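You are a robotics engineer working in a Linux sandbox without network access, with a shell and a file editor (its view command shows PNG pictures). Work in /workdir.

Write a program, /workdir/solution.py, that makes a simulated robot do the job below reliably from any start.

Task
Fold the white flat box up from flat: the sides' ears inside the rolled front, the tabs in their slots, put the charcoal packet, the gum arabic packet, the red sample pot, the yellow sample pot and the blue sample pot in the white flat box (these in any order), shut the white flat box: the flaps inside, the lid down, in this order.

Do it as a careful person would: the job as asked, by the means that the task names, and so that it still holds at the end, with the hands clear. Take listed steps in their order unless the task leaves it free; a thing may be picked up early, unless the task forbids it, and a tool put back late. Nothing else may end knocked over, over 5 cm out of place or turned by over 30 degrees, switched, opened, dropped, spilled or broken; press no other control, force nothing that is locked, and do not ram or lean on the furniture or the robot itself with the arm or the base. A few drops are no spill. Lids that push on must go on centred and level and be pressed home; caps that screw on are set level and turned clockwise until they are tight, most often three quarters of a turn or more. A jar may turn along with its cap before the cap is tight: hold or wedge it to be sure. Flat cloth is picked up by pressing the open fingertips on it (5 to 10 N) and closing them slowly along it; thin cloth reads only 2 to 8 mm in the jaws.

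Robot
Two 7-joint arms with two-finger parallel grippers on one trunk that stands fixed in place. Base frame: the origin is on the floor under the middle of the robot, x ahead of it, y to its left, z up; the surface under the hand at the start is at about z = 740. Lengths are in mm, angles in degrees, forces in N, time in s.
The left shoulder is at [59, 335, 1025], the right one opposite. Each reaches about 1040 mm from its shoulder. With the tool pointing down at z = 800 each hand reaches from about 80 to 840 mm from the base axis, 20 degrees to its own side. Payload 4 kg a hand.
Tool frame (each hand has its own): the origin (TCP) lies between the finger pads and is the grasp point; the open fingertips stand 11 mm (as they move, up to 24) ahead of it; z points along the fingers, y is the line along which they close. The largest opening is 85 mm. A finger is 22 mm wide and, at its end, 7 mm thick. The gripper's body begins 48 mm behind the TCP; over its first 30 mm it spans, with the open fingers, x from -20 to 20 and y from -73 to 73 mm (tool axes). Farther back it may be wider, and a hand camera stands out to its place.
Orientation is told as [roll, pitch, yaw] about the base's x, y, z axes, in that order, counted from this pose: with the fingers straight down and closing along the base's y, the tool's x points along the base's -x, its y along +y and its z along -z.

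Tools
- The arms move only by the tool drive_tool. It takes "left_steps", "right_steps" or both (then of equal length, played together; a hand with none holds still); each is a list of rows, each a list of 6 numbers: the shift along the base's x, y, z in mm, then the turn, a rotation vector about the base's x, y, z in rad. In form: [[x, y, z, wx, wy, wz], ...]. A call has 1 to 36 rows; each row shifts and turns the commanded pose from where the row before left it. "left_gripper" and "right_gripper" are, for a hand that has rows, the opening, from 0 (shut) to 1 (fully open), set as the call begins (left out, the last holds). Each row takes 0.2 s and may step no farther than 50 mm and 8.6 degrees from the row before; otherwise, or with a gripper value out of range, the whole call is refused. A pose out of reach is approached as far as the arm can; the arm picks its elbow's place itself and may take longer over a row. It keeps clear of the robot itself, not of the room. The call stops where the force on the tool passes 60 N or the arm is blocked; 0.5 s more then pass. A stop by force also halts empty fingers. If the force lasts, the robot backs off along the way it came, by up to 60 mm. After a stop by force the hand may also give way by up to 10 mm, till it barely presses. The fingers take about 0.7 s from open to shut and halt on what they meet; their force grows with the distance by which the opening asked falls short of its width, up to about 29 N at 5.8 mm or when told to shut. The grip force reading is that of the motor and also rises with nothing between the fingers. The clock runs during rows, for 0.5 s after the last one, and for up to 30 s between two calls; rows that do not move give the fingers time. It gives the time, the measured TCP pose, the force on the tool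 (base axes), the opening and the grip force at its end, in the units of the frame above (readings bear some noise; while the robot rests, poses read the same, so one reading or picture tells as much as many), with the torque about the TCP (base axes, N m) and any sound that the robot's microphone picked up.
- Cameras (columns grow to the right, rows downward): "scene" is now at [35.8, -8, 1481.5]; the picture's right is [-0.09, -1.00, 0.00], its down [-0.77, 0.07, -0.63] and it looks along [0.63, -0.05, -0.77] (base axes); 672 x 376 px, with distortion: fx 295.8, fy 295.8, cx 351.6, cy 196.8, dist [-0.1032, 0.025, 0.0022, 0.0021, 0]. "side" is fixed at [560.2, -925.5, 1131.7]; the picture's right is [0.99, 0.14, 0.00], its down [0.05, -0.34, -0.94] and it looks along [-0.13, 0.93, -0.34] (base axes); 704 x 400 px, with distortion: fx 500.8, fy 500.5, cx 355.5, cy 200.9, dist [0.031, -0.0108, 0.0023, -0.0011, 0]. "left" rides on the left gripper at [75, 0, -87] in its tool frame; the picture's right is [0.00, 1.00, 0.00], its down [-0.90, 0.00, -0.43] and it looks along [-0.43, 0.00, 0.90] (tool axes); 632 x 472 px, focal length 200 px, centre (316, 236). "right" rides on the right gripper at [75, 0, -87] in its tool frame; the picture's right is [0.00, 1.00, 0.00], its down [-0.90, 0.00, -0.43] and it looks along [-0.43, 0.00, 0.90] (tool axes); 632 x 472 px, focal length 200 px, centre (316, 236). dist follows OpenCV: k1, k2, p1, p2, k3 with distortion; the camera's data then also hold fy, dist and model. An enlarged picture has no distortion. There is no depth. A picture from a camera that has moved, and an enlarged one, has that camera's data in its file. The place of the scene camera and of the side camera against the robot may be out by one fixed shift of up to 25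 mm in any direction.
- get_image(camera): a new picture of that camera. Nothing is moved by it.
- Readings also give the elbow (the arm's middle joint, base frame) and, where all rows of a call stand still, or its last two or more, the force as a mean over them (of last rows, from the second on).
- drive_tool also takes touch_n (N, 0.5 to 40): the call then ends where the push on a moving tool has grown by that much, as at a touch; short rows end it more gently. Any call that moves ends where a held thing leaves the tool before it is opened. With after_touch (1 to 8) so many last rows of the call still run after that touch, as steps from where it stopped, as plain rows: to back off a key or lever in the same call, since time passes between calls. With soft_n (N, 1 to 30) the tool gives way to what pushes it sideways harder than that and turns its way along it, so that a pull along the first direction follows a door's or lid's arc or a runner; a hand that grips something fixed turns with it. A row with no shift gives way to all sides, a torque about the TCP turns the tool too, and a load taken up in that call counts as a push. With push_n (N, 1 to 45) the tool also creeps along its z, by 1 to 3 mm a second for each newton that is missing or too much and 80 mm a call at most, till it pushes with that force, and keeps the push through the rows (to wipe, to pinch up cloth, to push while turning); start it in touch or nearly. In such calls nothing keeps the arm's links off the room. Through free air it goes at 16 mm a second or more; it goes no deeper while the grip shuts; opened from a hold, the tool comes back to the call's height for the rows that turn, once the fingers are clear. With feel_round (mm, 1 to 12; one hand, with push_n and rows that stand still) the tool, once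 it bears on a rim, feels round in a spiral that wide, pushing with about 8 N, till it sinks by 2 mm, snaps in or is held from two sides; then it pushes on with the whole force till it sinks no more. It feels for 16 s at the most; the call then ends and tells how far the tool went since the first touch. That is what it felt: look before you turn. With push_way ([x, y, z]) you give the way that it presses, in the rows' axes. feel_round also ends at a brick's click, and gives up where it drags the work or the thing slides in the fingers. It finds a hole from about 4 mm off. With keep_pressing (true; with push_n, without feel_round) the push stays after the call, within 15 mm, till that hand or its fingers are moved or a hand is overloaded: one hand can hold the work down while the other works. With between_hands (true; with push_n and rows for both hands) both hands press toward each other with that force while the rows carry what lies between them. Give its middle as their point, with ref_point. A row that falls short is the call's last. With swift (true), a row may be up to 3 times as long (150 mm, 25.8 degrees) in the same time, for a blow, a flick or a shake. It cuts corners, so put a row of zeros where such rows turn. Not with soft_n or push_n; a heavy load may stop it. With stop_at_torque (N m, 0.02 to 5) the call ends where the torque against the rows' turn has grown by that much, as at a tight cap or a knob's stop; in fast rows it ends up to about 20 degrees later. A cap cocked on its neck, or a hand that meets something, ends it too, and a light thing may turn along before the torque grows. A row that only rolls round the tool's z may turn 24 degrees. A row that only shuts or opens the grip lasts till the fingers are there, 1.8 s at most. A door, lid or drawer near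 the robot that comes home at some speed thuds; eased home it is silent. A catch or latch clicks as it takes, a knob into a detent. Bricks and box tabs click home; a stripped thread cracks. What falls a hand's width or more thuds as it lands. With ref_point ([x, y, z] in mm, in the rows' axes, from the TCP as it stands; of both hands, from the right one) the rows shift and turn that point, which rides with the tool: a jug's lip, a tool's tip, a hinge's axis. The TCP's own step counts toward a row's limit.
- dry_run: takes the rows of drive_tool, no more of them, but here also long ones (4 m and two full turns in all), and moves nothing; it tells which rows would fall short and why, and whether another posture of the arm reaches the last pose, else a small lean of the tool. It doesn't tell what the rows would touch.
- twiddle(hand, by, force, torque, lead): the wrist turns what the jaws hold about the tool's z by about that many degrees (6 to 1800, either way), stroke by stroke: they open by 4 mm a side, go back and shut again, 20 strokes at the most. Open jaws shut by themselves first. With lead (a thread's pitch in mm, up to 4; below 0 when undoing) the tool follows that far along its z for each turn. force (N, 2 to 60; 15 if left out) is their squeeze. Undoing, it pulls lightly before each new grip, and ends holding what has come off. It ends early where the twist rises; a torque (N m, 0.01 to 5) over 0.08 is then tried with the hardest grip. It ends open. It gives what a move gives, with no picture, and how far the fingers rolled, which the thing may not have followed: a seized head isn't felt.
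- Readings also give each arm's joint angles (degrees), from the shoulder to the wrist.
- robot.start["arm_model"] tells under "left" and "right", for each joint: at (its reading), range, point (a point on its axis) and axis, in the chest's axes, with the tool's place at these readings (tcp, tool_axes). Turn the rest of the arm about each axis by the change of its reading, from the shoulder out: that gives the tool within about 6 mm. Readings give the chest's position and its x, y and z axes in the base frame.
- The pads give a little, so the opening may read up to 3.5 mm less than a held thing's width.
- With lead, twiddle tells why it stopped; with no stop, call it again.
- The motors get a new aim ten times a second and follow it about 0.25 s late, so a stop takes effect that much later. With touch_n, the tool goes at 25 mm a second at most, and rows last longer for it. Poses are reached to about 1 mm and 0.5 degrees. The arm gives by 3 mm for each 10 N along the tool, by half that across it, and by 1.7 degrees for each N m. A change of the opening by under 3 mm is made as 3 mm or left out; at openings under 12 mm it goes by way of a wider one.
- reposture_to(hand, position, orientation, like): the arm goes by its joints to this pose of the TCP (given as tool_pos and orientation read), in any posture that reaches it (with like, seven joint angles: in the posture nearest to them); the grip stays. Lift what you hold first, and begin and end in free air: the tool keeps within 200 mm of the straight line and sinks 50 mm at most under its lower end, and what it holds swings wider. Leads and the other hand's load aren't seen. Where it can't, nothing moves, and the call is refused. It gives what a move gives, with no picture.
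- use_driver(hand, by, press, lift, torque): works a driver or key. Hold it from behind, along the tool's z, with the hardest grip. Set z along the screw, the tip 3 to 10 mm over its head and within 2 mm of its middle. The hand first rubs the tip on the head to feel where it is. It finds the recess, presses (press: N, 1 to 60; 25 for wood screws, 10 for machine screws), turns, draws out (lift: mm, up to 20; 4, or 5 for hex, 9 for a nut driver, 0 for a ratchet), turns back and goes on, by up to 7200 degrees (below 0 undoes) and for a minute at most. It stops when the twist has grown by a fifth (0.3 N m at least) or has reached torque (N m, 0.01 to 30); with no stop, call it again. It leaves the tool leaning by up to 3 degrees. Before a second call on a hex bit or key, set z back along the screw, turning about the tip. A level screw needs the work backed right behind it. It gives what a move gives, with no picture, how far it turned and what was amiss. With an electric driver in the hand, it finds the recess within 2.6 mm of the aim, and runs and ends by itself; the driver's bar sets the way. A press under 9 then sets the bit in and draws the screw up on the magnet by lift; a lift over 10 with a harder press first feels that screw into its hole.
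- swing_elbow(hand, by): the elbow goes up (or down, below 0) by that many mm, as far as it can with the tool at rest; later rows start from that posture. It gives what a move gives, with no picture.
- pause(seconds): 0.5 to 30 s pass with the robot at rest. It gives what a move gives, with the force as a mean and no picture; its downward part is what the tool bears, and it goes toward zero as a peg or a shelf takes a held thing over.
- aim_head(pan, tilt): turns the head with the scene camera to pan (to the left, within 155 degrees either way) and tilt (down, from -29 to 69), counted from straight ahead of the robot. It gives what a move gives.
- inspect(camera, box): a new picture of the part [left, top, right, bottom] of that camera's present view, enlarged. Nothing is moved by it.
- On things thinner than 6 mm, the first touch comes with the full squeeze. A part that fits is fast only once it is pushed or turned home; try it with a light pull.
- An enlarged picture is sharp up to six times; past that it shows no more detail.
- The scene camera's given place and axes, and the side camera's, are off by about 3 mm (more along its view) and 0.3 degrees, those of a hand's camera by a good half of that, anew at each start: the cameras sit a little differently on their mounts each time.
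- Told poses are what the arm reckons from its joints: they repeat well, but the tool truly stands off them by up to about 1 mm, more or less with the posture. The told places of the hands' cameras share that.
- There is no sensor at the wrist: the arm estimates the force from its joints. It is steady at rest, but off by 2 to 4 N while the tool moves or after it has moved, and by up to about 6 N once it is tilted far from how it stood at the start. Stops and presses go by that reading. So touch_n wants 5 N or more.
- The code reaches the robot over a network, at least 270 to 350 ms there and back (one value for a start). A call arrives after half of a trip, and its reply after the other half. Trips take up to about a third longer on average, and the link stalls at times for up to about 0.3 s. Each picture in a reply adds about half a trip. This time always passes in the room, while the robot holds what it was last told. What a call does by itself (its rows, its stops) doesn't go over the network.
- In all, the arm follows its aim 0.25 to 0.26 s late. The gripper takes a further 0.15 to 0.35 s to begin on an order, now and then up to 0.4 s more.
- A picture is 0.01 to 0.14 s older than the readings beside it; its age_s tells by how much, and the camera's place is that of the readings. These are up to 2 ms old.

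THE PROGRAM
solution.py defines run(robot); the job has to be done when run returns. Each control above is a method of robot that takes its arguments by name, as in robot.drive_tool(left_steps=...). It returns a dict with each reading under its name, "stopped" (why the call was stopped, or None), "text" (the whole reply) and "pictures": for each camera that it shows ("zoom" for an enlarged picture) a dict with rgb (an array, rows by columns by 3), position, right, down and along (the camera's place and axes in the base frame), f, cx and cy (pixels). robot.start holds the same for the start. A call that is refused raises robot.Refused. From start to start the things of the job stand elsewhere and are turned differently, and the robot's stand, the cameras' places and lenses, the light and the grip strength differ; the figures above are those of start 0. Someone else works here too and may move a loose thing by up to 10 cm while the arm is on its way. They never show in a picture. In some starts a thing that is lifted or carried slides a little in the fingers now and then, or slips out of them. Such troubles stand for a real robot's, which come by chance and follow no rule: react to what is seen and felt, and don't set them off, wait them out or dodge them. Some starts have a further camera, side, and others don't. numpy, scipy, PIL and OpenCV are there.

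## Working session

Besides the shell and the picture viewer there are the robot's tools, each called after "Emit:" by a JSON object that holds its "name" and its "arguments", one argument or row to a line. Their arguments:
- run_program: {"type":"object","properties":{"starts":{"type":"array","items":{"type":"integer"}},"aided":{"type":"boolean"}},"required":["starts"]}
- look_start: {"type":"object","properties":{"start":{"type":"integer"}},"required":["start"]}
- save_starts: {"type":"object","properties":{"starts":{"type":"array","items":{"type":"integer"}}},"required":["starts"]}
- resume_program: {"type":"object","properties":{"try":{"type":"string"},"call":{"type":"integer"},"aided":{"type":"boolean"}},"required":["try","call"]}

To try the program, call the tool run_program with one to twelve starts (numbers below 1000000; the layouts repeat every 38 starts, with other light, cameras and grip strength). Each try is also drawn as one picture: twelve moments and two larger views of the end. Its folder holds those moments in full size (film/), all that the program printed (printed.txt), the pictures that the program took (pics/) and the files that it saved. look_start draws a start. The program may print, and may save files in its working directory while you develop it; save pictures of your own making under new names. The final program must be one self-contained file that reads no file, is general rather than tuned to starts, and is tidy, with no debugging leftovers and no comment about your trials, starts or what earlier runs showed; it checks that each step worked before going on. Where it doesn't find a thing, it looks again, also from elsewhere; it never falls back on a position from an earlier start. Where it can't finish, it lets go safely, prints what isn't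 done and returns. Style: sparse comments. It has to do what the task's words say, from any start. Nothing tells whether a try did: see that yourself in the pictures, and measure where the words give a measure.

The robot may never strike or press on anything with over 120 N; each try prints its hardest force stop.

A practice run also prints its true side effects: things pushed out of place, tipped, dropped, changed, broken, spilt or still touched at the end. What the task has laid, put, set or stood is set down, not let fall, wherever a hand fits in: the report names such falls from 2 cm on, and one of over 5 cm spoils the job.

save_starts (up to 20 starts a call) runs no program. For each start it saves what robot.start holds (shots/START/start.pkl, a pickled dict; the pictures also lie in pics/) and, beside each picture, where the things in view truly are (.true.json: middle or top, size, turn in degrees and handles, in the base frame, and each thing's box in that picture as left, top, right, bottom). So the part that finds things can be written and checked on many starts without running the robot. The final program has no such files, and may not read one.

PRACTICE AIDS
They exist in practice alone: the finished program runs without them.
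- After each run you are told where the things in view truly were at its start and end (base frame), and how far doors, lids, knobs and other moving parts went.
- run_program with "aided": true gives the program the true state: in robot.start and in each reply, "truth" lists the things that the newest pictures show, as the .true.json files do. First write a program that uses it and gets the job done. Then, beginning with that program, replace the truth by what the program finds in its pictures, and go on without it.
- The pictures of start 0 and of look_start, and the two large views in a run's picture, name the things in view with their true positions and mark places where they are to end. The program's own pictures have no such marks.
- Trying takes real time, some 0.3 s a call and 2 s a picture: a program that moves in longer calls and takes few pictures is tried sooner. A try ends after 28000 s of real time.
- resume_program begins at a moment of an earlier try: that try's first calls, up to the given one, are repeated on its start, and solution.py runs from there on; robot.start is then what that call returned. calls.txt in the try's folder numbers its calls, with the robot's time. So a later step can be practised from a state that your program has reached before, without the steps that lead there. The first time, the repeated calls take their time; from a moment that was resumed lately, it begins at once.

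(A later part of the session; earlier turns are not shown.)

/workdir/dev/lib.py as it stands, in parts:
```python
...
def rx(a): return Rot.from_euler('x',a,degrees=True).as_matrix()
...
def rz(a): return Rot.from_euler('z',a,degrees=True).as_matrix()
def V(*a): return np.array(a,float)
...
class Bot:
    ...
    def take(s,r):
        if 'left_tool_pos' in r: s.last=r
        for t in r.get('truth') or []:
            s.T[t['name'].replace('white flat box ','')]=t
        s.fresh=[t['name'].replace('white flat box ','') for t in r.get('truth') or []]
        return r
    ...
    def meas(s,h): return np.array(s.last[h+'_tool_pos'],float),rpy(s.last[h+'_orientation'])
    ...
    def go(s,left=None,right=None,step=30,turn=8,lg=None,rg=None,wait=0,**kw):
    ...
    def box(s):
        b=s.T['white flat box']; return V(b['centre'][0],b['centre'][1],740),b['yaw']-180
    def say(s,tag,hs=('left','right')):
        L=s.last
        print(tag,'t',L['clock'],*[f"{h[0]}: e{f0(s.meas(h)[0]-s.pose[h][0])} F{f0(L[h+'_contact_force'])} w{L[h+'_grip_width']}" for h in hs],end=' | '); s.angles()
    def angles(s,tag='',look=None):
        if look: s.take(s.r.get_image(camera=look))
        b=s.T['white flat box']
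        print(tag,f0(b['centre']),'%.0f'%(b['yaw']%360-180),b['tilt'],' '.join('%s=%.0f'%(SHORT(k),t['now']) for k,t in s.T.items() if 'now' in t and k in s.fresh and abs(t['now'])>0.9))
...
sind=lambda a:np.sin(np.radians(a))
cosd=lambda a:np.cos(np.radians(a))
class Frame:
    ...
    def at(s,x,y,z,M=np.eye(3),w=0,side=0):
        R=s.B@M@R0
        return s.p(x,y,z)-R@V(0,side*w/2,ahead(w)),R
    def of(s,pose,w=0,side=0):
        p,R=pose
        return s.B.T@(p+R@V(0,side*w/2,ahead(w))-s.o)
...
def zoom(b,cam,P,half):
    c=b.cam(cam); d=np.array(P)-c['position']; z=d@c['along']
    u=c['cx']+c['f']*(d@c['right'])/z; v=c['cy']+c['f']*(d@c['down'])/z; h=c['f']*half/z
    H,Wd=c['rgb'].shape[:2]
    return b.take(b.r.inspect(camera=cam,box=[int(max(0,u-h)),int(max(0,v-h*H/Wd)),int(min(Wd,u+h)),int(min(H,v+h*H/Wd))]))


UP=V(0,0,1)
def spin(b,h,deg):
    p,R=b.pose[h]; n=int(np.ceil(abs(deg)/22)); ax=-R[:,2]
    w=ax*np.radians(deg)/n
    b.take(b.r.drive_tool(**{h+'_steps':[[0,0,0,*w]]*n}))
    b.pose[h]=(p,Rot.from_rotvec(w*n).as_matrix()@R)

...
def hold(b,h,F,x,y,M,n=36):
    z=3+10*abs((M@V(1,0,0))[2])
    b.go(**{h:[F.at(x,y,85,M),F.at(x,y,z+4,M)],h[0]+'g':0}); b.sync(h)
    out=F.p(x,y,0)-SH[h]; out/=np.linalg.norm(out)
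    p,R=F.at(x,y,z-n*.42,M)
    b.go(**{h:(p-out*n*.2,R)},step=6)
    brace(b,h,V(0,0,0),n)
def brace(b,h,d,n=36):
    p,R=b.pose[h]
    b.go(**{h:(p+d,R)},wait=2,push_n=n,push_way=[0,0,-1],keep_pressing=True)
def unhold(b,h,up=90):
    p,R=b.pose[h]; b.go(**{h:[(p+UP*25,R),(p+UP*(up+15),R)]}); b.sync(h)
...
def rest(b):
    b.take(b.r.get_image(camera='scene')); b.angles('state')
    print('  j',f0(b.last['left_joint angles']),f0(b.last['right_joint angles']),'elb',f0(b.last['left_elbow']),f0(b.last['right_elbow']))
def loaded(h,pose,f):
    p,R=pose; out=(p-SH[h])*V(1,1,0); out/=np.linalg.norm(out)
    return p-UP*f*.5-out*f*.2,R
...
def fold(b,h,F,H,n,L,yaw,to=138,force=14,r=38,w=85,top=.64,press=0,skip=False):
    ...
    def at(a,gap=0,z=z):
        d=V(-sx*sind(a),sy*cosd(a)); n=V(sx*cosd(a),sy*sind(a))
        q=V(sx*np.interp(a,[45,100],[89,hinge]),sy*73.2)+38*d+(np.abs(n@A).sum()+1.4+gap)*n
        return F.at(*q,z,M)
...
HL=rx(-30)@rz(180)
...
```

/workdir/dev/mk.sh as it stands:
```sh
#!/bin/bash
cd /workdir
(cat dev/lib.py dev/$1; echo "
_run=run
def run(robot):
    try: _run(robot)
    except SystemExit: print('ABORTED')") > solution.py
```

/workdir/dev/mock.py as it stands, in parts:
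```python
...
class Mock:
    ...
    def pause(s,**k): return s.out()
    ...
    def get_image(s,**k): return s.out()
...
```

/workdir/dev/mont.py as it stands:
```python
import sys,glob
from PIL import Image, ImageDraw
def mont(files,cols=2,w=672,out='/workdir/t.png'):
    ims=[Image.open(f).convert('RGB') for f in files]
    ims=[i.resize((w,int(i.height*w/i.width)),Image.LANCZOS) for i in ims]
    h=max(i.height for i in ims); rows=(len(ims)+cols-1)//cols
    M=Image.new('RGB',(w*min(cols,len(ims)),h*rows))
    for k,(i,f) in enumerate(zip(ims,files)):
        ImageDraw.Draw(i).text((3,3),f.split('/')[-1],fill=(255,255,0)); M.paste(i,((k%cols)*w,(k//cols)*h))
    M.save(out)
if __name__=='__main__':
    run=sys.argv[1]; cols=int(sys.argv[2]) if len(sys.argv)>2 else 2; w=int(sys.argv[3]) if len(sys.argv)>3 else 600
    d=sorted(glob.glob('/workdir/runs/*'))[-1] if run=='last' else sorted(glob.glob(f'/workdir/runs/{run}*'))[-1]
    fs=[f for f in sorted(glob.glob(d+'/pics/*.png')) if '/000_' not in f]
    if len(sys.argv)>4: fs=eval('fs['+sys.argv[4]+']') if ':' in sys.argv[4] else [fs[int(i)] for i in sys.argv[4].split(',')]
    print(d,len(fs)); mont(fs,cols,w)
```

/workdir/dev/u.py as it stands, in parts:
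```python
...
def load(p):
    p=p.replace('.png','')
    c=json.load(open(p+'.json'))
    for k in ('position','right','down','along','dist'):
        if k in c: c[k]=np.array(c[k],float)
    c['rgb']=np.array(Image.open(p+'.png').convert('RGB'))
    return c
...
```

```bash
cd /workdir; cat > dev/e20.py <<'E'
def u(a): return V(-cosd(a),sind(a))
def lidpt(be,la,s,off=0):
    return V(-76.5,1.4)+51*u(be)+s*u(be+la)+off*u(be+la+90)
def run(robot):
    b=Bot(robot)
    rest(b); F=Frame(*b.box())
    def push(be,la,l,s=120):
        q=lidpt(be,la,s,-1.4-11*abs(cosd(be+la+l-90)))
        return F.at(0,q[0],q[1],rx(l)@rz(-90))
    b.go(left=b.pose['left'],lg=.3,wait=2)
    M=rx(-15)@rz(270)
    b.go(left=[F.at(-40,73,70,rz(180),25),F.at(0,110,100,rz(180),25)]); spin(b,'left',88)
    F=Frame(*b.box())
    b.go(left=[F.at(0,75,75,M),F.at(0,75,58,M)],lg=0)
    b.go(left=loaded('left',F.at(0,75,54.6,M),16),step=5,wait=1); b.say('left on',['left']); print(F.of(b.meas('left')))
    b.go(right=[F.at(0,-290,15,rx(50)@rz(-90)),F.at(0,-255,15,rx(50)@rz(-90)),push(25,0,50,130),push(42,3,50,130),push(60,6,45,125),push(78,12,40)],step=16); b.say('90')
    b.go(right=[push(88,22,40,110),push(90,40,35,100),push(90,55,35,90)],step=16); b.say('55')
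    zoom(b,'side',F.p(0,0,70),160)
    for be,la,l in ((90,66,35),(90,74,35),(90,81,35)):
        b.go(right=push(be,la,l,85),step=8); b.say('%d %d'%(be,la))
    zoom(b,'side',F.p(0,0,70),160)
    b.go(right=push(90,88,35,85),step=8); b.say('88')
    zoom(b,'side',F.p(0,0,70),160)
    b.go(left=[F.at(0,80,75,M),F.at(0,200,120,M)])
    for be,la,l in ((90,90,35),(90,93,35)):
        b.go(right=push(be,la,l,88),step=4); b.say('%d %d'%(be,la),['right'])
    zoom(b,'side',F.p(0,0,50),160)
    p,R=b.pose['right']
    b.go(right=(p+UP*90,R),step=10)
    b.go(right=F.at(0,-200,200,rx(20)@rz(-90)))
    rest(b)
    zoom(b,'side',F.p(0,0,50),160)
E
sh dev/mk.sh e20.py; python3 dev/mock.py 36 2>&1 | grep -E "!!|Error|ABORT|line"
```

```text
(no output)
```

Emit:
{"name": "resume_program", "arguments": {
  "try": "runs/035_start36",
  "call": 150,
  "aided": true
}}

```text
start 36: the program ran to its end; ended at 361 s after 24 calls; force stops 0; side effects: none; picture: runs/037_start36/film.png
truly, at the start (base frame, mm): white flat box middle [551.0, 45.0, 741.0], turned 176.0 degrees; charcoal packet middle [614.0, -364.0, 757.0], turned -25.0 degrees; white flat box inside top [551.0, 43.0, 743.0], turned 176.0 degrees; gum arabic packet middle [569.0, -459.0, 758.0], turned -25.0 degrees; sample pot middle [644.0, 337.0, 763.0], turned -93.0 degrees; sample pot middle [565.0, 340.0, 763.0], turned -93.0 degrees; sample pot middle [485.0, 344.0, 763.0], turned -93.0 degrees; white flat box inner wall middle [563.0, 204.0, 741.0], turned to -0.0 degrees (shut 90.0, open 0.0); white flat box right front ear middle [445.0, 156.0, 741.0], turned to -0.0 degrees (shut 90.0, open 0.0); white flat box wall top middle [561.0, 176.0, 741.0], turned to -0.0 degrees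 (shut 90.0, open 0.0); white flat box front wall middle [559.0, 147.0, 741.0], turned to -0.0 degrees (shut 90.0, open 0.0); jar board middle [565.0, 340.0, 744.0], turned -93.0 degrees; white flat box right lid wing middle [433.0, -149.0, 741.0], turned to 0.0 degrees (shut 90.0, open 0.0); white flat box right back ear middle [430.0, -48.0, 741.0], turned to 0.0 degrees (shut 90.0, open 0.0); white flat box lid middle [537.0, -154.0, 741.0], turned to 0.0 degrees (shut 90.0, open 0.0); white flat box back wall middle [544.0, -57.0, 741.0], turned to -0.0 degrees (shut 90.0, open 0.0)
truly, at the end (base frame, mm): white flat box middle [544.0, 51.0, 741.0], turned 175.0 degrees; charcoal packet middle [614.0, -364.0, 757.0], turned -25.0 degrees; white flat box inside top [544.0, 50.0, 743.0], turned 175.0 degrees; gum arabic packet middle [569.0, -459.0, 758.0], turned -25.0 degrees; sample pot middle [644.0, 337.0, 763.0], turned -93.0 degrees; sample pot middle [565.0, 340.0, 763.0], turned -93.0 degrees; sample pot middle [485.0, 344.0, 763.0], turned -93.0 degrees; white flat box wall top middle [550.0, 125.0, 793.0], turned to 82.8 degrees (shut 90.0, open 0.0); jar board middle [565.0, 340.0, 744.0], turned -93.0 degrees; white flat box lid middle [536.0, -37.0, 851.0], turned to 53.9 degrees (shut 90.0, open 0.0); white flat box lid flap middle [540.0, 2.0, 913.0], turned to 91.8 degrees (shut 90.0, open 0.0); white flat box front wall middle [551.0, 128.0, 767.0], turned to 89.5 degrees (shut 90.0, open 0.0); white flat box inner wall middle [550.0, 121.0, 768.0], turned to 96.3 degrees (shut 90.0, open 0.0); white flat box left front ear middle [610.0, 119.0, 767.0], turned to 89.6 degrees (shut 90.0, open 0.0); white flat box left lid wing middle [621.0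, -25.0, 848.0], turned to 92.2 degrees (shut 90.0, open 0.0); white flat box right lid wing middle [454.0, -10.0, 848.0], turned to 91.8 degrees (shut 90.0, open 0.0)
truly, parts that move: white flat box inner wall turns from 90 (shut) to 0 (open) degrees: -0 at the start, -0 to 98 on the way, 96.3 at the end; white flat box right front ear turns from 90 (shut) to 0 (open) degrees: -0 at the start, -0 to -0 on the way, -0 at the end; white flat box wall top turns from 90 (shut) to 0 (open) degrees: -0 at the start, -0 to 82.8 on the way, 82.8 at the end; white flat box front wall turns from 90 (shut) to 0 (open) degrees: -0 at the start, -0 to 90.4 on the way, 89.5 at the end; white flat box right lid wing turns from 90 (shut) to 0 (open) degrees: 0 at the start, 0 to 91.9 on the way, 91.8 at the end; white flat box right back ear turns from 90 (shut) to 0 (open) degrees: 0 at the start, 0 to 90 on the way, 90 at the end; white flat box lid turns from 90 (shut) to 0 (open) degrees: 0 at the start, -2.5 to 92.2 on the way, 53.9 at the end; white flat box back wall turns from 90 (shut) to 0 (open) degrees: -0 at the start, -0 to 90.5 on the way, 78.7 at the end
state (544 49 742) -5 0 top=82 inner=98 front=90 flap=80 Nside=89 lid=-2 Fwing=92 Nwing=92 Fside=89
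  j (49 49 42 97 -40 51 14) (-58 75 -65 100 19 42 87) elb (273 92 1299) (270 -677 1138)
left on t 334.0 l: e(2 -1 7) F(3 -1 13) w0.0 |  (544 49 742) -5 0 top=83 inner=97 front=90 flap=80 Nside=89 lid=-2 Fwing=92 Nwing=92 Fside=89
[-0.68758038 74.94499075 54.07593689]
90 t 339.6 l: e(2 1 8) F(2 3 13) w0.0 r: e(-0 0 -0) F(3 -2 1) w0.0 |  (544 49 746) -5 4 top=83 inner=97 front=90 flap=80 Nside=89 lid=10 Fwing=92 Nwing=92 Fside=89
55 t 342.4 l: e(2 -1 7) F(2 -0 13) w0.0 r: e(-1 0 -0) F(2 0 7) w0.0 |  (544 49 741) -5 0 top=83 inner=96 front=90 flap=80 lid=55 Fwing=92 Nwing=92 back=90 Nbe=90
90 66 t 344.6 l: e(2 -1 7) F(2 -0 12) w0.0 r: e(0 -0 0) F(3 -1 7) w0.0 |  (544 49 741) -5 0 top=83 inner=96 front=90 flap=96 lid=65 Fwing=92 Nwing=92 back=90 Ffe=90
90 74 t 345.8 l: e(2 -1 7) F(2 -0 12) w0.0 r: e(-0 -0 1) F(2 -3 6) w0.0 |  (544 49 741) -5 0 top=83 inner=96 front=90 flap=103 lid=73 Fwing=92 Nwing=92 back=90 Ffe=90
90 81 t 347.2 l: e(2 -1 7) F(2 -0 12) w0.0 r: e(-0 -1 1) F(2 -1 6) w0.0 |  (544 49 741) -5 0 top=83 inner=96 front=90 flap=104 lid=80 Fwing=92 Nwing=92 back=90 Ffe=90
88 t 348.9 l: e(2 0 7) F(1 1 11) w0.0 r: e(0 -1 3) F(2 -4 11) w0.0 |  (544 49 741) -5 0 top=83 inner=96 front=89 flap=110 lid=85 Fwing=92 Nwing=92 back=90 Ffe=90
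90 90 t 352.8 r: e(0 0 -0) F(3 -1 6) w0.0 |  (544 51 741) -5 0 top=83 inner=96 front=90 flap=92 lid=89 Fwing=92 Nwing=92 Fside=89 back=90
90 93 t 354.1 r: e(0 0 1) F(2 -0 6) w0.0 |  (544 51 741) -5 0 top=83 inner=96 front=90 flap=92 lid=92 Fwing=92 Nwing=92 Fside=89 back=90
state (544 51 741) -5 0 top=83 inner=96 front=90 flap=92 lid=54 Fwing=92 Nwing=92 Ffe=90
  j (38 60 81 90 -69 94 -38) (-25 37 -55 91 14 56 57) elb (354 110 1231) (282 -442 1365)
```

```bash
cd /workdir; python3 dev/mont.py 037_start36 2 700 -6:; tail -12 runs/037_start36/calls.txt
```

```text
/workdir/runs/037_start36 6
163 347.2 s drive_tool
164 347.5 s inspect
165 348.9 s drive_tool
166 349.2 s inspect
167 351.6 s drive_tool
168 352.8 s drive_tool
169 354.1 s drive_tool
170 354.4 s inspect
171 357.1 s drive_tool
172 359.6 s drive_tool
173 359.9 s get_image
174 360.4 s inspect
```

View /workdir/t.png

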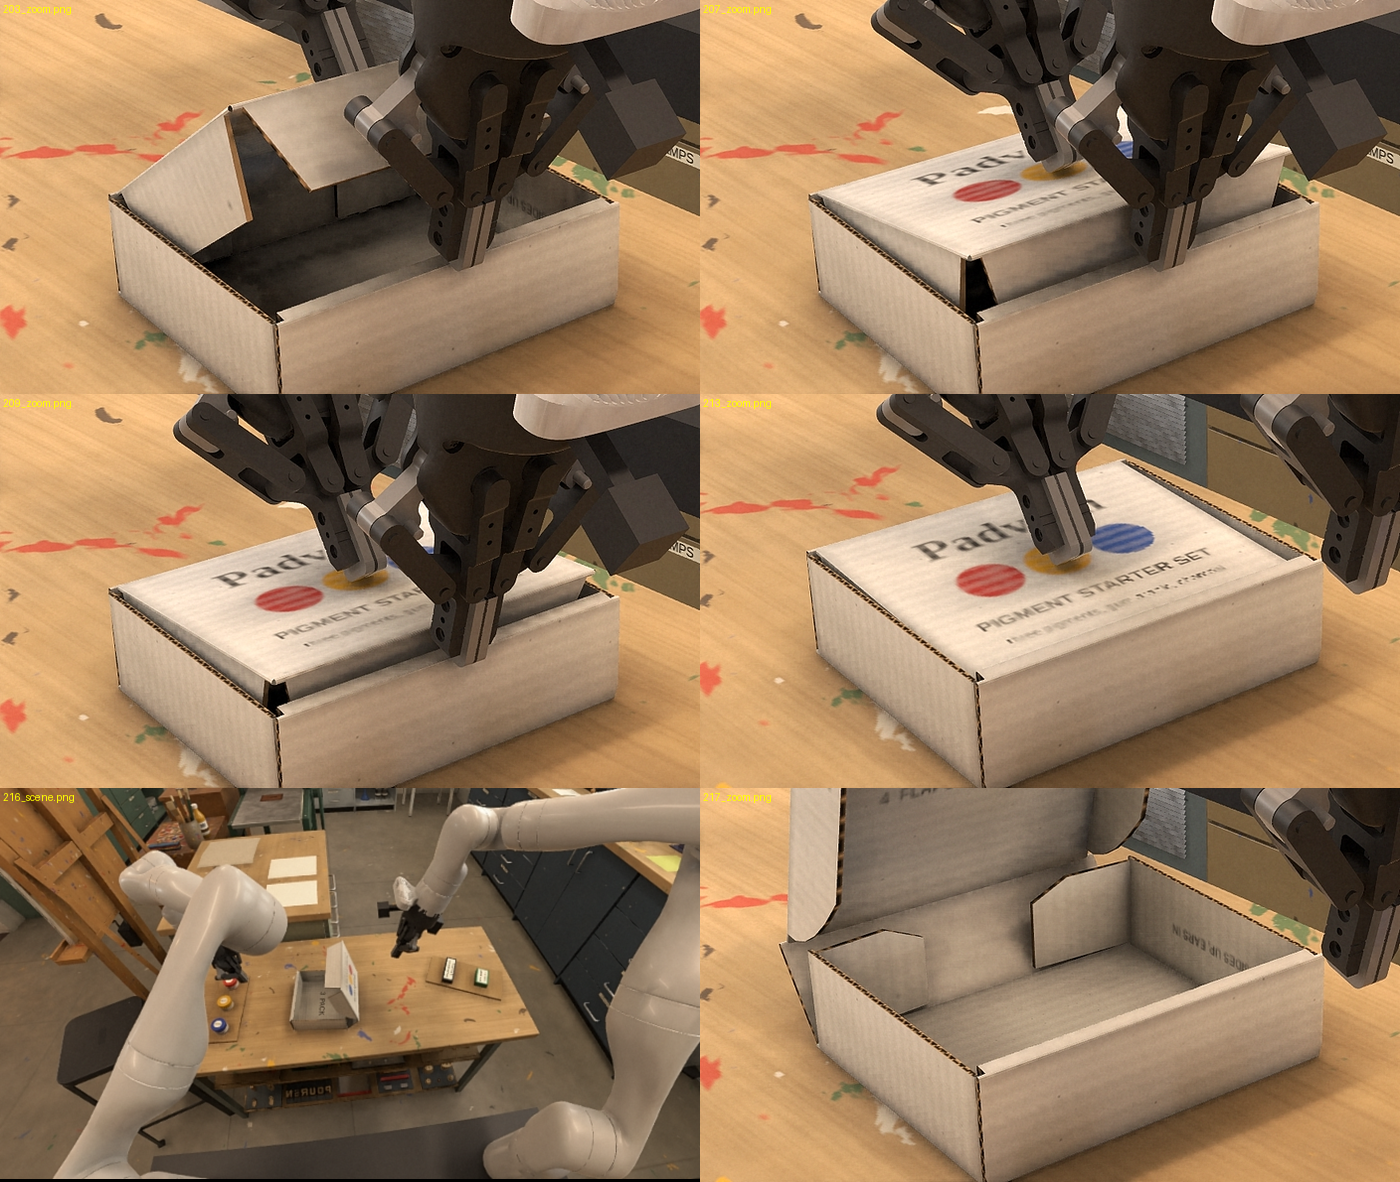

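```bash
cd /workdir; sed -n 134,146p runs/035_start36/calls.txt; cat > dev/e20.py <<'E'
def u(a): return V(-cosd(a),sind(a))
def run(robot):
    b=Bot(robot)
    rest(b); F=Frame(*b.box())
    if b.last['clock']>340:
        p,R=b.pose['right']
        b.go(right=[(p+UP*4,R),(p+UP*4+F.B@V(0,40,0),R)],step=8); b.say('front',['right'])
        for k in range(4):
            p,R=b.pose['right']
            b.go(right=(p-UP*5,R),step=3,wait=1); b.say('down',['right'])
        b.take(robot.pause(seconds=30)); b.take(robot.pause(seconds=30))
        zoom(b,'side',F.p(0,0,50),160)
        p,R=b.pose['right']
        b.go(right=(p+UP*120,R),step=4)
        b.go(right=F.at(0,-200,200,rx(20)@rz(-90)))
        rest(b); zoom(b,'side',F.p(0,0,50),160); b.angles('side')
    else:
        M=rz(180)
        b.go(right=F.at(25,-250,80,M),rg=0,wait=3)
        b.go(right=F.at(25,-250,30,M))
        arc=lambda a,d=0:F.at(25,-270.6-30*cosd(a)+(8+d)*sind(a),1.4+30*sind(a)+(1.4+d)*cosd(a),M)
        for to in (60,40,20,2):
            b.go(right=[arc(a) for a in np.arange(90,to,-15)]+[arc(to)],step=12,wait=1); b.say('to %d'%to,['right'])
            b.go(right=[arc(a,5) for a in np.arange(to+15,100,15)]+[arc(100,8)],step=12,wait=1); b.angles('released')
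        b.go(right=[arc(100,8),F.at(25,-250,80,M),F.at(25,-320,80,M),F.at(25,-320,30,M),F.at(25,-265,30,M),F.at(25,-320,30,M)],step=15); b.angles('pushed to 115')
E
sh dev/mk.sh e20.py
```

```text
134 288.1 s get_image
135 289.9 s drive_tool
136 293.1 s drive_tool
137 295.0 s drive_tool
138 296.6 s drive_tool
139 298.0 s drive_tool
140 303.1 s drive_tool
141 305.1 s drive_tool
142 306.7 s drive_tool
143 309.4 s drive_tool
144 310.8 s drive_tool
145 312.2 s drive_tool
146 316.2 s drive_tool
```

Emit:
{"name": "resume_program", "arguments": {
  "try": "runs/035_start36",
  "call": 141,
  "aided": true
}}

```text
start 36: the program ran to its end; ended at 333 s after 12 calls; force stops 0; side effects: set box lid is still touched; picture: runs/038_start36/film.png
truly, at the start (base frame, mm): white flat box middle [551.0, 45.0, 741.0], turned 176.0 degrees; charcoal packet middle [614.0, -364.0, 757.0], turned -25.0 degrees; white flat box inside top [551.0, 43.0, 743.0], turned 176.0 degrees; gum arabic packet middle [569.0, -459.0, 758.0], turned -25.0 degrees; sample pot middle [644.0, 337.0, 763.0], turned -93.0 degrees; sample pot middle [565.0, 340.0, 763.0], turned -93.0 degrees; sample pot middle [485.0, 344.0, 763.0], turned -93.0 degrees; white flat box inner wall middle [563.0, 204.0, 741.0], turned to -0.0 degrees (shut 90.0, open 0.0); white flat box right front ear middle [445.0, 156.0, 741.0], turned to -0.0 degrees (shut 90.0, open 0.0); white flat box wall top middle [561.0, 176.0, 741.0], turned to -0.0 degrees (shut 90.0, open 0.0); white flat box front wall middle [559.0, 147.0, 741.0], turned to -0.0 degrees (shut 90.0, open 0.0); jar board middle [565.0, 340.0, 744.0], turned -93.0 degrees; white flat box right lid wing middle [433.0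, -149.0, 741.0], turned to 0.0 degrees (shut 90.0, open 0.0); white flat box right back ear middle [430.0, -48.0, 741.0], turned to 0.0 degrees (shut 90.0, open 0.0); white flat box lid middle [537.0, -154.0, 741.0], turned to 0.0 degrees (shut 90.0, open 0.0); white flat box back wall middle [544.0, -57.0, 741.0], turned to -0.0 degrees (shut 90.0, open 0.0)
truly, at the end (base frame, mm): white flat box middle [546.0, 46.0, 742.0], turned 175.0 degrees; charcoal packet middle [614.0, -364.0, 757.0], turned -25.0 degrees; white flat box inside top [546.0, 44.0, 743.0], turned 175.0 degrees; gum arabic packet middle [569.0, -459.0, 758.0], turned -25.0 degrees; sample pot middle [644.0, 337.0, 763.0], turned -93.0 degrees; sample pot middle [565.0, 340.0, 763.0], turned -93.0 degrees; sample pot middle [485.0, 344.0, 763.0], turned -93.0 degrees; white flat box lid middle [530.0, -152.0, 741.0], turned to 0.1 degrees (shut 90.0, open 0.0); white flat box lid flap middle [522.0, -242.0, 752.0], turned to 31.2 degrees (shut 90.0, open 0.0); white flat box right lid wing middle [446.0, -149.0, 761.0], turned to 91.9 degrees (shut 90.0, open 0.0); white flat box back wall middle [538.0, -56.0, 741.0], turned to -0.2 degrees (shut 90.0, open 0.0); white flat box right back ear middle [479.0, -24.0, 768.0], turned to 85.7 degrees (shut 90.0, open 0.0); white flat box left lid wing middle [613.0, -163.0, 761.0], turned to 92.4 degrees (shut 90.0, open 0.0); white flat box left back ear middle [601.0, -34.0, 768.0], turned to 85.6 degrees (shut 90.0, open 0.0); goods board middle [590.0, -414.0, 744.0], turned -25.0 degrees; white flat box right side middle [457.0, 53.0, 767.0], turned to 88.8 degrees (shut 90.0, open 0.0)
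truly, parts that move: white flat box inner wall turns from 90 (shut) to 0 (open) degrees: -0 at the start, -0 to -0 on the way, -0 at the end; white flat box right front ear turns from 90 (shut) to 0 (open) degrees: -0 at the start, -0 to -0 on the way, -0 at the end; white flat box wall top turns from 90 (shut) to 0 (open) degrees: -0 at the start, -0 to -0 on the way, -0 at the end; white flat box front wall turns from 90 (shut) to 0 (open) degrees: -0 at the start, -0 to -0 on the way, -0 at the end; white flat box right lid wing turns from 90 (shut) to 0 (open) degrees: 0 at the start, 0 to 91.9 on the way, 91.9 at the end; white flat box right back ear turns from 90 (shut) to 0 (open) degrees: 0 at the start, 0 to 85.8 on the way, 85.7 at the end; white flat box lid turns from 90 (shut) to 0 (open) degrees: 0 at the start, 0 to 0.2 on the way, 0.1 at the end; white flat box back wall turns from 90 (shut) to 0 (open) degrees: -0 at the start, -0.2 to -0 on the way, -0.2 at the end
state (546 46 742) -5 0 Nwing=92 flap=92 Nbe=86 Fwing=92 Fbe=86 Nside=89 Fside=89
  j (45 56 22 86 -72 48 26) (-4 41 -24 93 14 48 -29) elb (314 87 1257) (333 -357 1344)
to 60 t 310.3 r: e(-0 -0 1) F(2 -2 0) w0.0 |  (546 46 742) -5 0 Nwing=92 flap=58 Nbe=86 Fwing=92 Fbe=86 Nside=89
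released (546 46 742) -5 0 Nwing=92 flap=72 Nbe=86 Fwing=92 Fbe=86 Nside=89 Fside=89
to 40 t 314.3 r: e(0 1 -0) F(2 3 5) w0.0 |  (546 46 742) -5 0 Nwing=92 flap=40 Nbe=86 Fwing=92 Fbe=86 Nside=89
released (546 46 742) -5 0 Nwing=92 flap=70 Nbe=86 Fwing=92 Fbe=86 Nside=89 Fside=89
to 20 t 319.6 r: e(-0 1 -1) F(2 -0 5) w0.0 |  (546 46 742) -5 0 Nwing=92 flap=18 Nbe=86 Fwing=92 Fbe=86 Nside=89
released (546 46 742) -5 0 Nwing=92 flap=49 Nbe=86 Fwing=92 Fbe=86 Nside=89 Fside=89
to 2 t 324.6 r: e(-1 1 -1) F(3 1 6) w0.0 |  (546 46 742) -5 0 Nwing=92 Nbe=86 Fwing=92 Fbe=86 Nside=89
released (546 46 742) -5 0 Nwing=92 flap=31 Nbe=86 Fwing=92 Fbe=86 Nside=89 Fside=89
pushed to 115 (546 46 742) -5 0 Nwing=92 flap=31 Nbe=86 Fwing=92 Fbe=86 Nside=89
```

Emit:
{"name": "resume_program", "arguments": {
  "try": "runs/037_start36",
  "call": 169,
  "aided": true
}}

```text
start 36: the program ran to its end; ended at 436 s after 14 calls; force stops 0; side effects: none; picture: runs/039_start36/film.png
truly, at the start (base frame, mm): white flat box middle [551.0, 45.0, 741.0], turned 176.0 degrees; charcoal packet middle [614.0, -364.0, 757.0], turned -25.0 degrees; white flat box inside top [551.0, 43.0, 743.0], turned 176.0 degrees; gum arabic packet middle [569.0, -459.0, 758.0], turned -25.0 degrees; sample pot middle [644.0, 337.0, 763.0], turned -93.0 degrees; sample pot middle [565.0, 340.0, 763.0], turned -93.0 degrees; sample pot middle [485.0, 344.0, 763.0], turned -93.0 degrees; white flat box inner wall middle [563.0, 204.0, 741.0], turned to -0.0 degrees (shut 90.0, open 0.0); white flat box right front ear middle [445.0, 156.0, 741.0], turned to -0.0 degrees (shut 90.0, open 0.0); white flat box wall top middle [561.0, 176.0, 741.0], turned to -0.0 degrees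 (shut 90.0, open 0.0); white flat box front wall middle [559.0, 147.0, 741.0], turned to -0.0 degrees (shut 90.0, open 0.0); jar board middle [565.0, 340.0, 744.0], turned -93.0 degrees; white flat box right lid wing middle [433.0, -149.0, 741.0], turned to 0.0 degrees (shut 90.0, open 0.0); white flat box right back ear middle [430.0, -48.0, 741.0], turned to 0.0 degrees (shut 90.0, open 0.0); white flat box lid middle [537.0, -154.0, 741.0], turned to 0.0 degrees (shut 90.0, open 0.0); white flat box back wall middle [544.0, -57.0, 741.0], turned to -0.0 degrees (shut 90.0, open 0.0)
truly, at the end (base frame, mm): white flat box middle [545.0, 51.0, 741.0], turned 175.0 degrees; charcoal packet middle [614.0, -364.0, 757.0], turned -25.0 degrees; white flat box inside top [545.0, 49.0, 743.0], turned 175.0 degrees; gum arabic packet middle [569.0, -459.0, 758.0], turned -25.0 degrees; sample pot middle [644.0, 337.0, 763.0], turned -93.0 degrees; sample pot middle [565.0, 340.0, 763.0], turned -93.0 degrees; sample pot middle [485.0, 344.0, 763.0], turned -93.0 degrees; white flat box lid flap middle [536.0, -57.0, 918.0], turned to 91.9 degrees (shut 90.0, open 0.0); white flat box lid middle [535.0, -71.0, 845.0], turned to 44.4 degrees (shut 90.0, open 0.0); white flat box wall top middle [551.0, 124.0, 793.0], turned to 82.9 degrees (shut 90.0, open 0.0); jar board middle [565.0, 340.0, 744.0], turned -93.0 degrees; white flat box front wall middle [552.0, 128.0, 767.0], turned to 89.5 degrees (shut 90.0, open 0.0); white flat box right lid wing middle [453.0, -45.0, 851.0], turned to 91.8 degrees (shut 90.0, open 0.0); white flat box left lid wing middle [620.0, -60.0, 851.0], turned to 92.2 degrees (shut 90.0, open 0.0); white flat box inner wall middle [551.0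, 121.0, 768.0], turned to 96.2 degrees (shut 90.0, open 0.0); white flat box right front ear middle [492.0, 129.0, 767.0], turned to 89.6 degrees (shut 90.0, open 0.0)
truly, parts that move: white flat box inner wall turns from 90 (shut) to 0 (open) degrees: -0 at the start, -0 to 98 on the way, 96.2 at the end; white flat box right front ear turns from 90 (shut) to 0 (open) degrees: -0 at the start, -0 to 89.6 on the way, 89.6 at the end; white flat box wall top turns from 90 (shut) to 0 (open) degrees: -0 at the start, -0 to 82.9 on the way, 82.9 at the end; white flat box front wall turns from 90 (shut) to 0 (open) degrees: -0 at the start, -0 to 90.4 on the way, 89.5 at the end; white flat box right lid wing turns from 90 (shut) to 0 (open) degrees: 0 at the start, 0 to 91.9 on the way, 91.8 at the end; white flat box right back ear turns from 90 (shut) to 0 (open) degrees: 0 at the start, 0 to 90 on the way, 90 at the end; white flat box lid turns from 90 (shut) to 0 (open) degrees: 0 at the start, -2.5 to 92.4 on the way, 44.4 at the end; white flat box back wall turns from 90 (shut) to 0 (open) degrees: -0 at the start, -0 to 90.5 on the way, 90.5 at the end
state (544 51 741) -5 0 lid=92 top=83 flap=92 inner=96 back=90 front=90 Fwing=92 Nwing=92 Fside=90
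  j (38 60 81 90 -69 94 -38) (-3 58 -47 92 17 24 50) elb (354 110 1231) (412 -356 1254)
front t 356.6 r: e(-1 -0 -1) F(1 -1 3) w0.0 |  (544 51 741) -5 0 lid=90 top=83 flap=91 inner=96 front=90 Fwing=92 Nwing=92 Fside=90 Nside=90
down t 358.0 r: e(-0 -0 -1) F(2 -0 6) w0.0 |  (544 51 741) -5 0 lid=92 top=83 flap=91 inner=96 front=90 Fwing=92 Nwing=92 Fside=90 Nside=90
down t 359.4 r: e(-0 0 3) F(0 -1 12) w0.0 |  (544 51 741) -5 0 lid=92 top=83 flap=92 inner=96 front=90 Fwing=92 Nwing=92 Fside=90 Nside=90
down t 360.9 r: e(0 1 8) F(-2 -4 21) w0.0 |  (544 51 741) -5 0 lid=92 top=83 flap=92 inner=96 front=90 Fwing=92 Nwing=92 Fside=90 Nside=90
down t 362.3 r: e(0 1 13) F(-4 -6 28) w0.0 |  (544 51 741) -5 0 lid=92 top=83 flap=92 inner=96 front=90 Fwing=92 Nwing=92 Fside=90 Nside=90
state (545 51 741) -5 0 lid=44 top=83 flap=92 inner=96 front=90 Fwing=92 Nwing=92 Ffe=90
  j (38 60 81 90 -69 94 -38) (-25 37 -54 92 13 56 58) elb (354 110 1231) (281 -440 1366)
side (545 51 741) -5 0 lid=44 top=83 flap=92 inner=96 front=90 Fwing=92 Nwing=92 Ffe=90
```

```bash
cd /workdir; sed -n 79,104p runs/034_start36/calls.txt | tr '\n' ';'; python3 - <<'E'
import json
for t in json.load(open('/workdir/shots/36/pics/000_scene.true.json'))['things']:
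    if 'box' not in t['name']: print({k:v for k,v in t.items() if k!='box'})
E
cat > dev/e21.py <<'E'
def u(a): return V(-cosd(a),sind(a))
def lidpt(be,la,s,off=0):
    return V(-76.5,1.4)+51*u(be)+s*u(be+la)+off*u(be+la+90)
def fifth(b):
    F=Frame(*b.box())
    b.go(left=F.at(0,-100,130,HL),right=F.at(130,-230,110,rz(90)),lg=0,rg=60/85)
    hold(b,'left',F,0,-175,HL)
    brace(b,'left',F.B@V(5,0,0))
    fold(b,'right',F,(84.5,-222),(1,0),43.5,90,w=60,to=98,r=32)
    F=Frame(*b.box())
    brace(b,'left',F.B@V(-10,0,0))
    fold(b,'right',F,(-84.5,-222),(-1,0),43.5,90,w=60,to=98,r=32)
    F=Frame(*b.box())
    b.go(right=[F.at(-100,-300,110,rz(120)),F.at(25,-330,110,rz(180))])
    brace(b,'left',F.B@V(5,-5,0))
    fold(b,'right',F,(25,-270.6),(0,-1),42.4,180,w=60,to=132,r=32,press=16)
    unhold(b,'left',80); b.angles('wings')
def move(b,h,P,yaw0,width,zgrip,ztable,F,x,y,yaw1):
    G=Frame((P[0],P[1],740),0); w=width+22
    b.go(**{h:G.at(0,0,110,rz(yaw0),width),h[0]+'g':w/85},step=45)
    b.go(**{h:G.at(0,0,ztable+zgrip,rz(yaw0),width)})
    b.go(**{h:b.pose[h],h[0]+'g':0},wait=3); b.say('grip',[h])
    b.go(**{h:G.at(0,0,110,rz(yaw0),width)},wait=2); b.say('lifted',[h])
    b.go(**{h:[F.at(x,y,110,rz(yaw1),width),F.at(x,y,20+zgrip,rz(yaw1),width),F.at(x,y,3+zgrip,rz(yaw1),width)]},step=35,wait=1); b.say('down',[h])
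    b.go(**{h:b.pose[h],h[0]+'g':(width+5)/85},wait=2)
    b.go(**{h:F.at(x,y,110,rz(yaw1),width)})
def sixth(b):
    T=b.take(b.r.get_image(camera='scene'))['truth']; F=Frame(*b.box())
    b.go(left=F.at(0,230,130,rz(180)),step=45)
    T=b.take(b.r.get_image(camera='scene'))['truth']
    pots=sorted([t['centre'] for t in T if t['name']=='sample pot'])
    print(pots)
    near=lambda a,ref:(a-ref+90)%180-90+ref
    t=b.T['gum arabic packet']; move(b,'right',t['centre'],near(t['yaw'],130),40,7,8,F,44,-32,90)
    t=b.T['charcoal packet']; move(b,'right',t['centre'],near(t['yaw'],150),34,6,8,F,-25,26,180)
    b.go(right=F.at(20,-270,110,rz(180),40),rg=40/85,step=45)
    for P,(x,y,z) in zip(pots,((-55,-28,17),(-6,-28,17),(55,25.5,21))):
        move(b,'left',P,180,41,z,8,F,x,y,180)
    zoom(b,'side',F.p(0,0,30),130)
def run(robot):
    b=Bot(robot)
    rest(b)
    fifth(b); sixth(b)
    F=Frame(*b.box())
    M=rx(-15)@rz(270)
    b.go(left=F.at(0,110,100,rz(180),25),lg=0); spin(b,'left',88)
    b.go(left=[F.at(0,75,75,M),F.at(0,75,58,M)],right=[F.at(20,-270,60,rz(180),40),F.at(20,-270,20,rz(180),40)])
    b.go(left=loaded('left',F.at(0,75,54.6,M),22),step=5,wait=1); b.say('left on',['left'])
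    b.go(right=F.at(20,-270.6,18,rz(180),0),rg=0,wait=2); b.say('pinch')
    def grip(be,la,tilt,w=0):
        q=lidpt(be,la,143.1)+17*u(90+tilt)
        return F.at(20,q[0],q[1],rx(-tilt)@rz(180),w)
    b.go(right=[grip(8,4,5),grip(20,8,12),grip(34,11,22),grip(47,13,32)],step=14); b.say('lift',['right'])
    p,R=b.pose['right']
    b.go(right=[(p,R),(p,R),(p,R),(p-R[:,2]*30+UP*10,R)],rg=1); b.angles('released')
    b.go(right=[F.at(0,-330,200,rx(20)@rz(-130)),F.at(0,-300,50,rx(50)@rz(-90))],rg=0)
    rest(b)
E
sh dev/mk.sh e21.py; python3 dev/mock.py 36 2>&1 | grep -E "!!|Error|ABORT|line"
```

```text
79 171.5 s get_image;80 173.4 s drive_tool;81 175.6 s drive_tool;82 176.8 s drive_tool;83 178.3 s drive_tool;84 181.6 s drive_tool;85 184.4 s drive_tool;86 187.5 s drive_tool;87 188.9 s drive_tool;88 191.5 s drive_tool;89 196.5 s drive_tool;90 199.6 s drive_tool;91 201.0 s drive_tool;92 203.6 s drive_tool;93 205.4 s drive_tool;94 206.9 s drive_tool;95 210.1 s drive_tool;96 212.1 s drive_tool;97 213.8 s drive_tool;98 215.2 s drive_tool;99 216.6 s drive_tool;100 218.6 s drive_tool;101 220.1 s drive_tool;102 221.3 s drive_tool;103 223.1 s drive_tool;104 226.5 s drive_tool;{'name': 'charcoal packet', 'centre': [614.0, -364.0, 757.0], 'size': [100.0, 34.0, 18.0], 'yaw': -25.0, 'tilt': 0, 'foot_top_z': [748.0, 766.0]}
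{'name': 'gum arabic packet', 'centre': [569.0, -459.0, 758.0], 'size': [62.0, 40.0, 20.0], 'yaw': -25.0, 'tilt': 0, 'foot_top_z': [748.0, 768.0]}
{'name': 'sample pot', 'centre': [644.0, 337.0, 763.0], 'size': [41.0, 41.0, 31.0], 'yaw': -93.0, 'tilt': 0, 'foot_top_z': [748.0, 779.0]}
{'name': 'sample pot', 'centre': [565.0, 340.0, 763.0], 'size': [41.0, 41.0, 31.0], 'yaw': -93.0, 'tilt': 0, 'foot_top_z': [748.0, 779.0]}
{'name': 'sample pot', 'centre': [485.0, 344.0, 763.0], 'size': [41.0, 41.0, 31.0], 'yaw': -93.0, 'tilt': 0, 'foot_top_z': [748.0, 779.0]}
{'name': 'jar board', 'centre': [565.0, 340.0, 744.0], 'size': [100.0, 240.0, 8.0], 'yaw': -93.0, 'tilt': 0, 'foot_top_z': [740.0, 748.0]}
   !! hands within -12
   !! hands within -9
   !! hands within -3
```

Emit:
{"name": "resume_program", "arguments": {
  "try": "runs/034_start36",
  "call": 94,
  "aided": true
}}

```text
start 36: the program ran to its end; ended at 396 s after 89 calls; force stops 0; side effects: set box roll is still touched; picture: runs/040_start36/film.png
truly, at the start (base frame, mm): white flat box middle [551.0, 45.0, 741.0], turned 176.0 degrees; charcoal packet middle [614.0, -364.0, 757.0], turned -25.0 degrees; white flat box inside top [551.0, 43.0, 743.0], turned 176.0 degrees; gum arabic packet middle [569.0, -459.0, 758.0], turned -25.0 degrees; sample pot middle [644.0, 337.0, 763.0], turned -93.0 degrees; sample pot middle [565.0, 340.0, 763.0], turned -93.0 degrees; sample pot middle [485.0, 344.0, 763.0], turned -93.0 degrees; white flat box inner wall middle [563.0, 204.0, 741.0], turned to -0.0 degrees (shut 90.0, open 0.0); white flat box right front ear middle [445.0, 156.0, 741.0], turned to -0.0 degrees (shut 90.0, open 0.0); white flat box wall top middle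 [561.0, 176.0, 741.0], turned to -0.0 degrees (shut 90.0, open 0.0); white flat box front wall middle [559.0, 147.0, 741.0], turned to -0.0 degrees (shut 90.0, open 0.0); jar board middle [565.0, 340.0, 744.0], turned -93.0 degrees; white flat box right lid wing middle [433.0, -149.0, 741.0], turned to 0.0 degrees (shut 90.0, open 0.0); white flat box right back ear middle [430.0, -48.0, 741.0], turned to 0.0 degrees (shut 90.0, open 0.0); white flat box lid middle [537.0, -154.0, 741.0], turned to 0.0 degrees (shut 90.0, open 0.0); white flat box back wall middle [544.0, -57.0, 741.0], turned to -0.0 degrees (shut 90.0, open 0.0)
truly, at the end (base frame, mm): white flat box middle [549.0, 45.0, 741.0], turned 175.0 degrees; charcoal packet middle [526.0, 72.0, 752.0], turned -5.0 degrees; white flat box inside top [549.0, 44.0, 743.0], turned 175.0 degrees; gum arabic packet middle [591.0, 9.0, 753.0], turned -96.0 degrees; sample pot middle [607.0, 64.0, 758.0], turned -98.0 degrees; sample pot middle [541.0, 16.0, 758.0], turned -98.0 degrees; sample pot middle [491.0, 20.0, 758.0], turned -98.0 degrees; white flat box wall top middle [555.0, 119.0, 793.0], turned to 82.3 degrees (shut 90.0, open 0.0); white flat box front wall middle [555.0, 122.0, 767.0], turned to 89.5 degrees (shut 90.0, open 0.0); white flat box inner wall middle [555.0, 115.0, 768.0], turned to 96.8 degrees (shut 90.0, open 0.0); white flat box lid flap middle [526.0, -224.0, 793.0], turned to 75.0 degrees (shut 90.0, open 0.0); white flat box left front ear middle [615.0, 113.0, 768.0], turned to 89.6 degrees (shut 90.0, open 0.0); white flat box right front ear middle [495.0, 124.0, 768.0], turned to 89.6 degrees (shut 90.0, open 0.0); white flat box lid middle [532.0, -152.0, 761.0], turned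 to -2.6 degrees (shut 90.0, open 0.0); white flat box left side middle [638.0, 38.0, 767.0], turned to 88.9 degrees (shut 90.0, open 0.0); white flat box right side middle [460.0, 53.0, 767.0], turned to 88.8 degrees (shut 90.0, open 0.0)
truly, parts that move: white flat box inner wall turns from 90 (shut) to 0 (open) degrees: -0 at the start, -0 to 98.9 on the way, 96.8 at the end; white flat box right front ear turns from 90 (shut) to 0 (open) degrees: -0 at the start, -0 to 89.6 on the way, 89.6 at the end; white flat box wall top turns from 90 (shut) to 0 (open) degrees: -0 at the start, -0 to 82.3 on the way, 82.3 at the end; white flat box front wall turns from 90 (shut) to 0 (open) degrees: -0 at the start, -0 to 89.6 on the way, 89.5 at the end; white flat box right lid wing turns from 90 (shut) to 0 (open) degrees: 0 at the start, 0 to 98.9 on the way, 49.8 at the end; white flat box right back ear turns from 90 (shut) to 0 (open) degrees: 0 at the start, -33 to 158.5 on the way, 85.8 at the end; white flat box lid turns from 90 (shut) to 0 (open) degrees: 0 at the start, -2.6 to 12.8 on the way, -2.6 at the end; white flat box back wall turns from 90 (shut) to 0 (open) degrees: -0 at the start, -0.2 to 0.3 on the way, 0.1 at the end
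[565.0, 340.0, 763.0], [644.0, 337.0, 763.0]]
grip t 299.8 r: e(-0 -1 0) F(2 1 1) w40.0 |  (549 43 741) -5 0 top=82 inner=97 front=90 Ffe=90 Nfe=90 Fside=89 flap=91
lifted t 301.8 r: e(0 -0 0) F(3 -1 2) w40.0 |  (549 43 741) -5 0 top=82 inner=97 front=90 Ffe=90 Nfe=90 Fside=89 flap=91
down t 306.4 r: e(1 -1 0) F(4 -1 5) w40.0 |  (549 43 741) -5 0 top=82 Nbe=86 inner=97 front=90 Ffe=90 Nside=89 Fbe=86 Fside=89
grip t 316.4 r: e(1 -1 1) F(1 1 4) w33.2 |  (549 43 741) -5 0 top=82 inner=97 front=90 Ffe=90 Nfe=90 Fwing=54 flap=91
lifted t 318.4 r: e(0 -1 0) F(2 -1 1) w33.2 |  (549 43 741) -5 0 top=82 inner=97 front=90 Ffe=90 Nfe=90 Fwing=54 flap=91
down t 322.9 r: e(1 -0 1) F(2 -0 4) w33.2 |  (549 43 741) -5 0 top=82 Nbe=86 inner=97 front=90 Ffe=90 Nfe=90 Nside=89 Fbe=86 Fside=89
grip t 335.1 l: e(0 0 0) F(0 1 1) w40.7 |  (549 45 742) -5 0 Nfe=90 Nwing=50 Fwing=54 Fbe=86 flap=91
lifted t 337.0 l: e(0 -0 1) F(1 1 -1) w40.7 |  (549 45 742) -5 0 Nbe=86 Nwing=50 Fwing=54 Fbe=86 flap=91
down t 340.8 l: e(0 -0 0) F(1 0 0) w40.7 |  (549 45 741) -5 0 top=82 Nbe=86 inner=97 front=90 Nfe=90 Nside=89 Fbe=86 flap=91
grip t 350.4 l: e(2 0 1) F(0 0 2) w40.7 |  (549 45 741) -5 0 top=82 inner=97 front=90 Nwing=50 Fwing=54 flap=91
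lifted t 352.2 l: e(2 -0 -0) F(1 -0 -0) w40.7 |  (549 45 741) -5 0 top=82 Nwing=50 Fwing=54 Fbe=86 flap=91
down t 356.0 l: e(2 0 1) F(0 0 0) w40.7 |  (549 45 741) -5 0 top=82 Nbe=86 inner=97 front=90 Nside=89 Fbe=86 Fside=89 flap=91
grip t 365.5 l: e(1 0 0) F(2 -0 0) w40.7 |  (549 45 741) -5 0 Ffe=90 Nwing=50 Fwing=54 Fbe=86 flap=91
lifted t 367.4 l: e(2 0 1) F(2 -0 -0) w40.7 |  (549 45 741) -5 0 Nbe=86 Nwing=50 Fwing=54 Fbe=86 flap=91
down t 370.6 l: e(2 0 0) F(-0 1 -0) w40.7 |  (549 45 741) -5 0 top=82 inner=97 front=90 Ffe=90 Nfe=90 Fbe=86 Fside=89 flap=91
left on t 383.0 l: e(4 -1 10) F(2 -1 16) w0.0 |  (549 45 741) -5 0 top=82 inner=97 front=90 Ffe=90 Nfe=90 Fwing=54 Fside=89 flap=91
pinch t 385.1 l: e(4 -1 10) F(2 -1 17) w0.0 r: e(1 0 0) F(1 3 2) w2.8 |  (549 45 741) -5 0 top=82 inner=97 front=90 Ffe=90 Nfe=90 Fwing=54 Fside=89 flap=90
lift t 389.1 r: e(0 -1 1) F(-1 -2 0) w2.8 |  (549 45 743) -5 1 top=82 inner=97 front=90 Ffe=90 Nfe=90 Fwing=54 Fside=89 lid=13 flap=62
released (549 45 741) -5 0 top=82 Nbe=86 inner=97 front=90 Ffe=90 Nfe=90 Nside=89 Fbe=86 Fside=89
state (549 45 741) -5 0 top=82 inner=97 front=90 Ffe=90 Nfe=90 Nside=89 Fside=89 lid=-3 flap=75
  j (51 64 75 92 -77 85 -48) (-57 74 -63 99 15 42 91) elb (310 40 1201) (273 -671 1149)
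```

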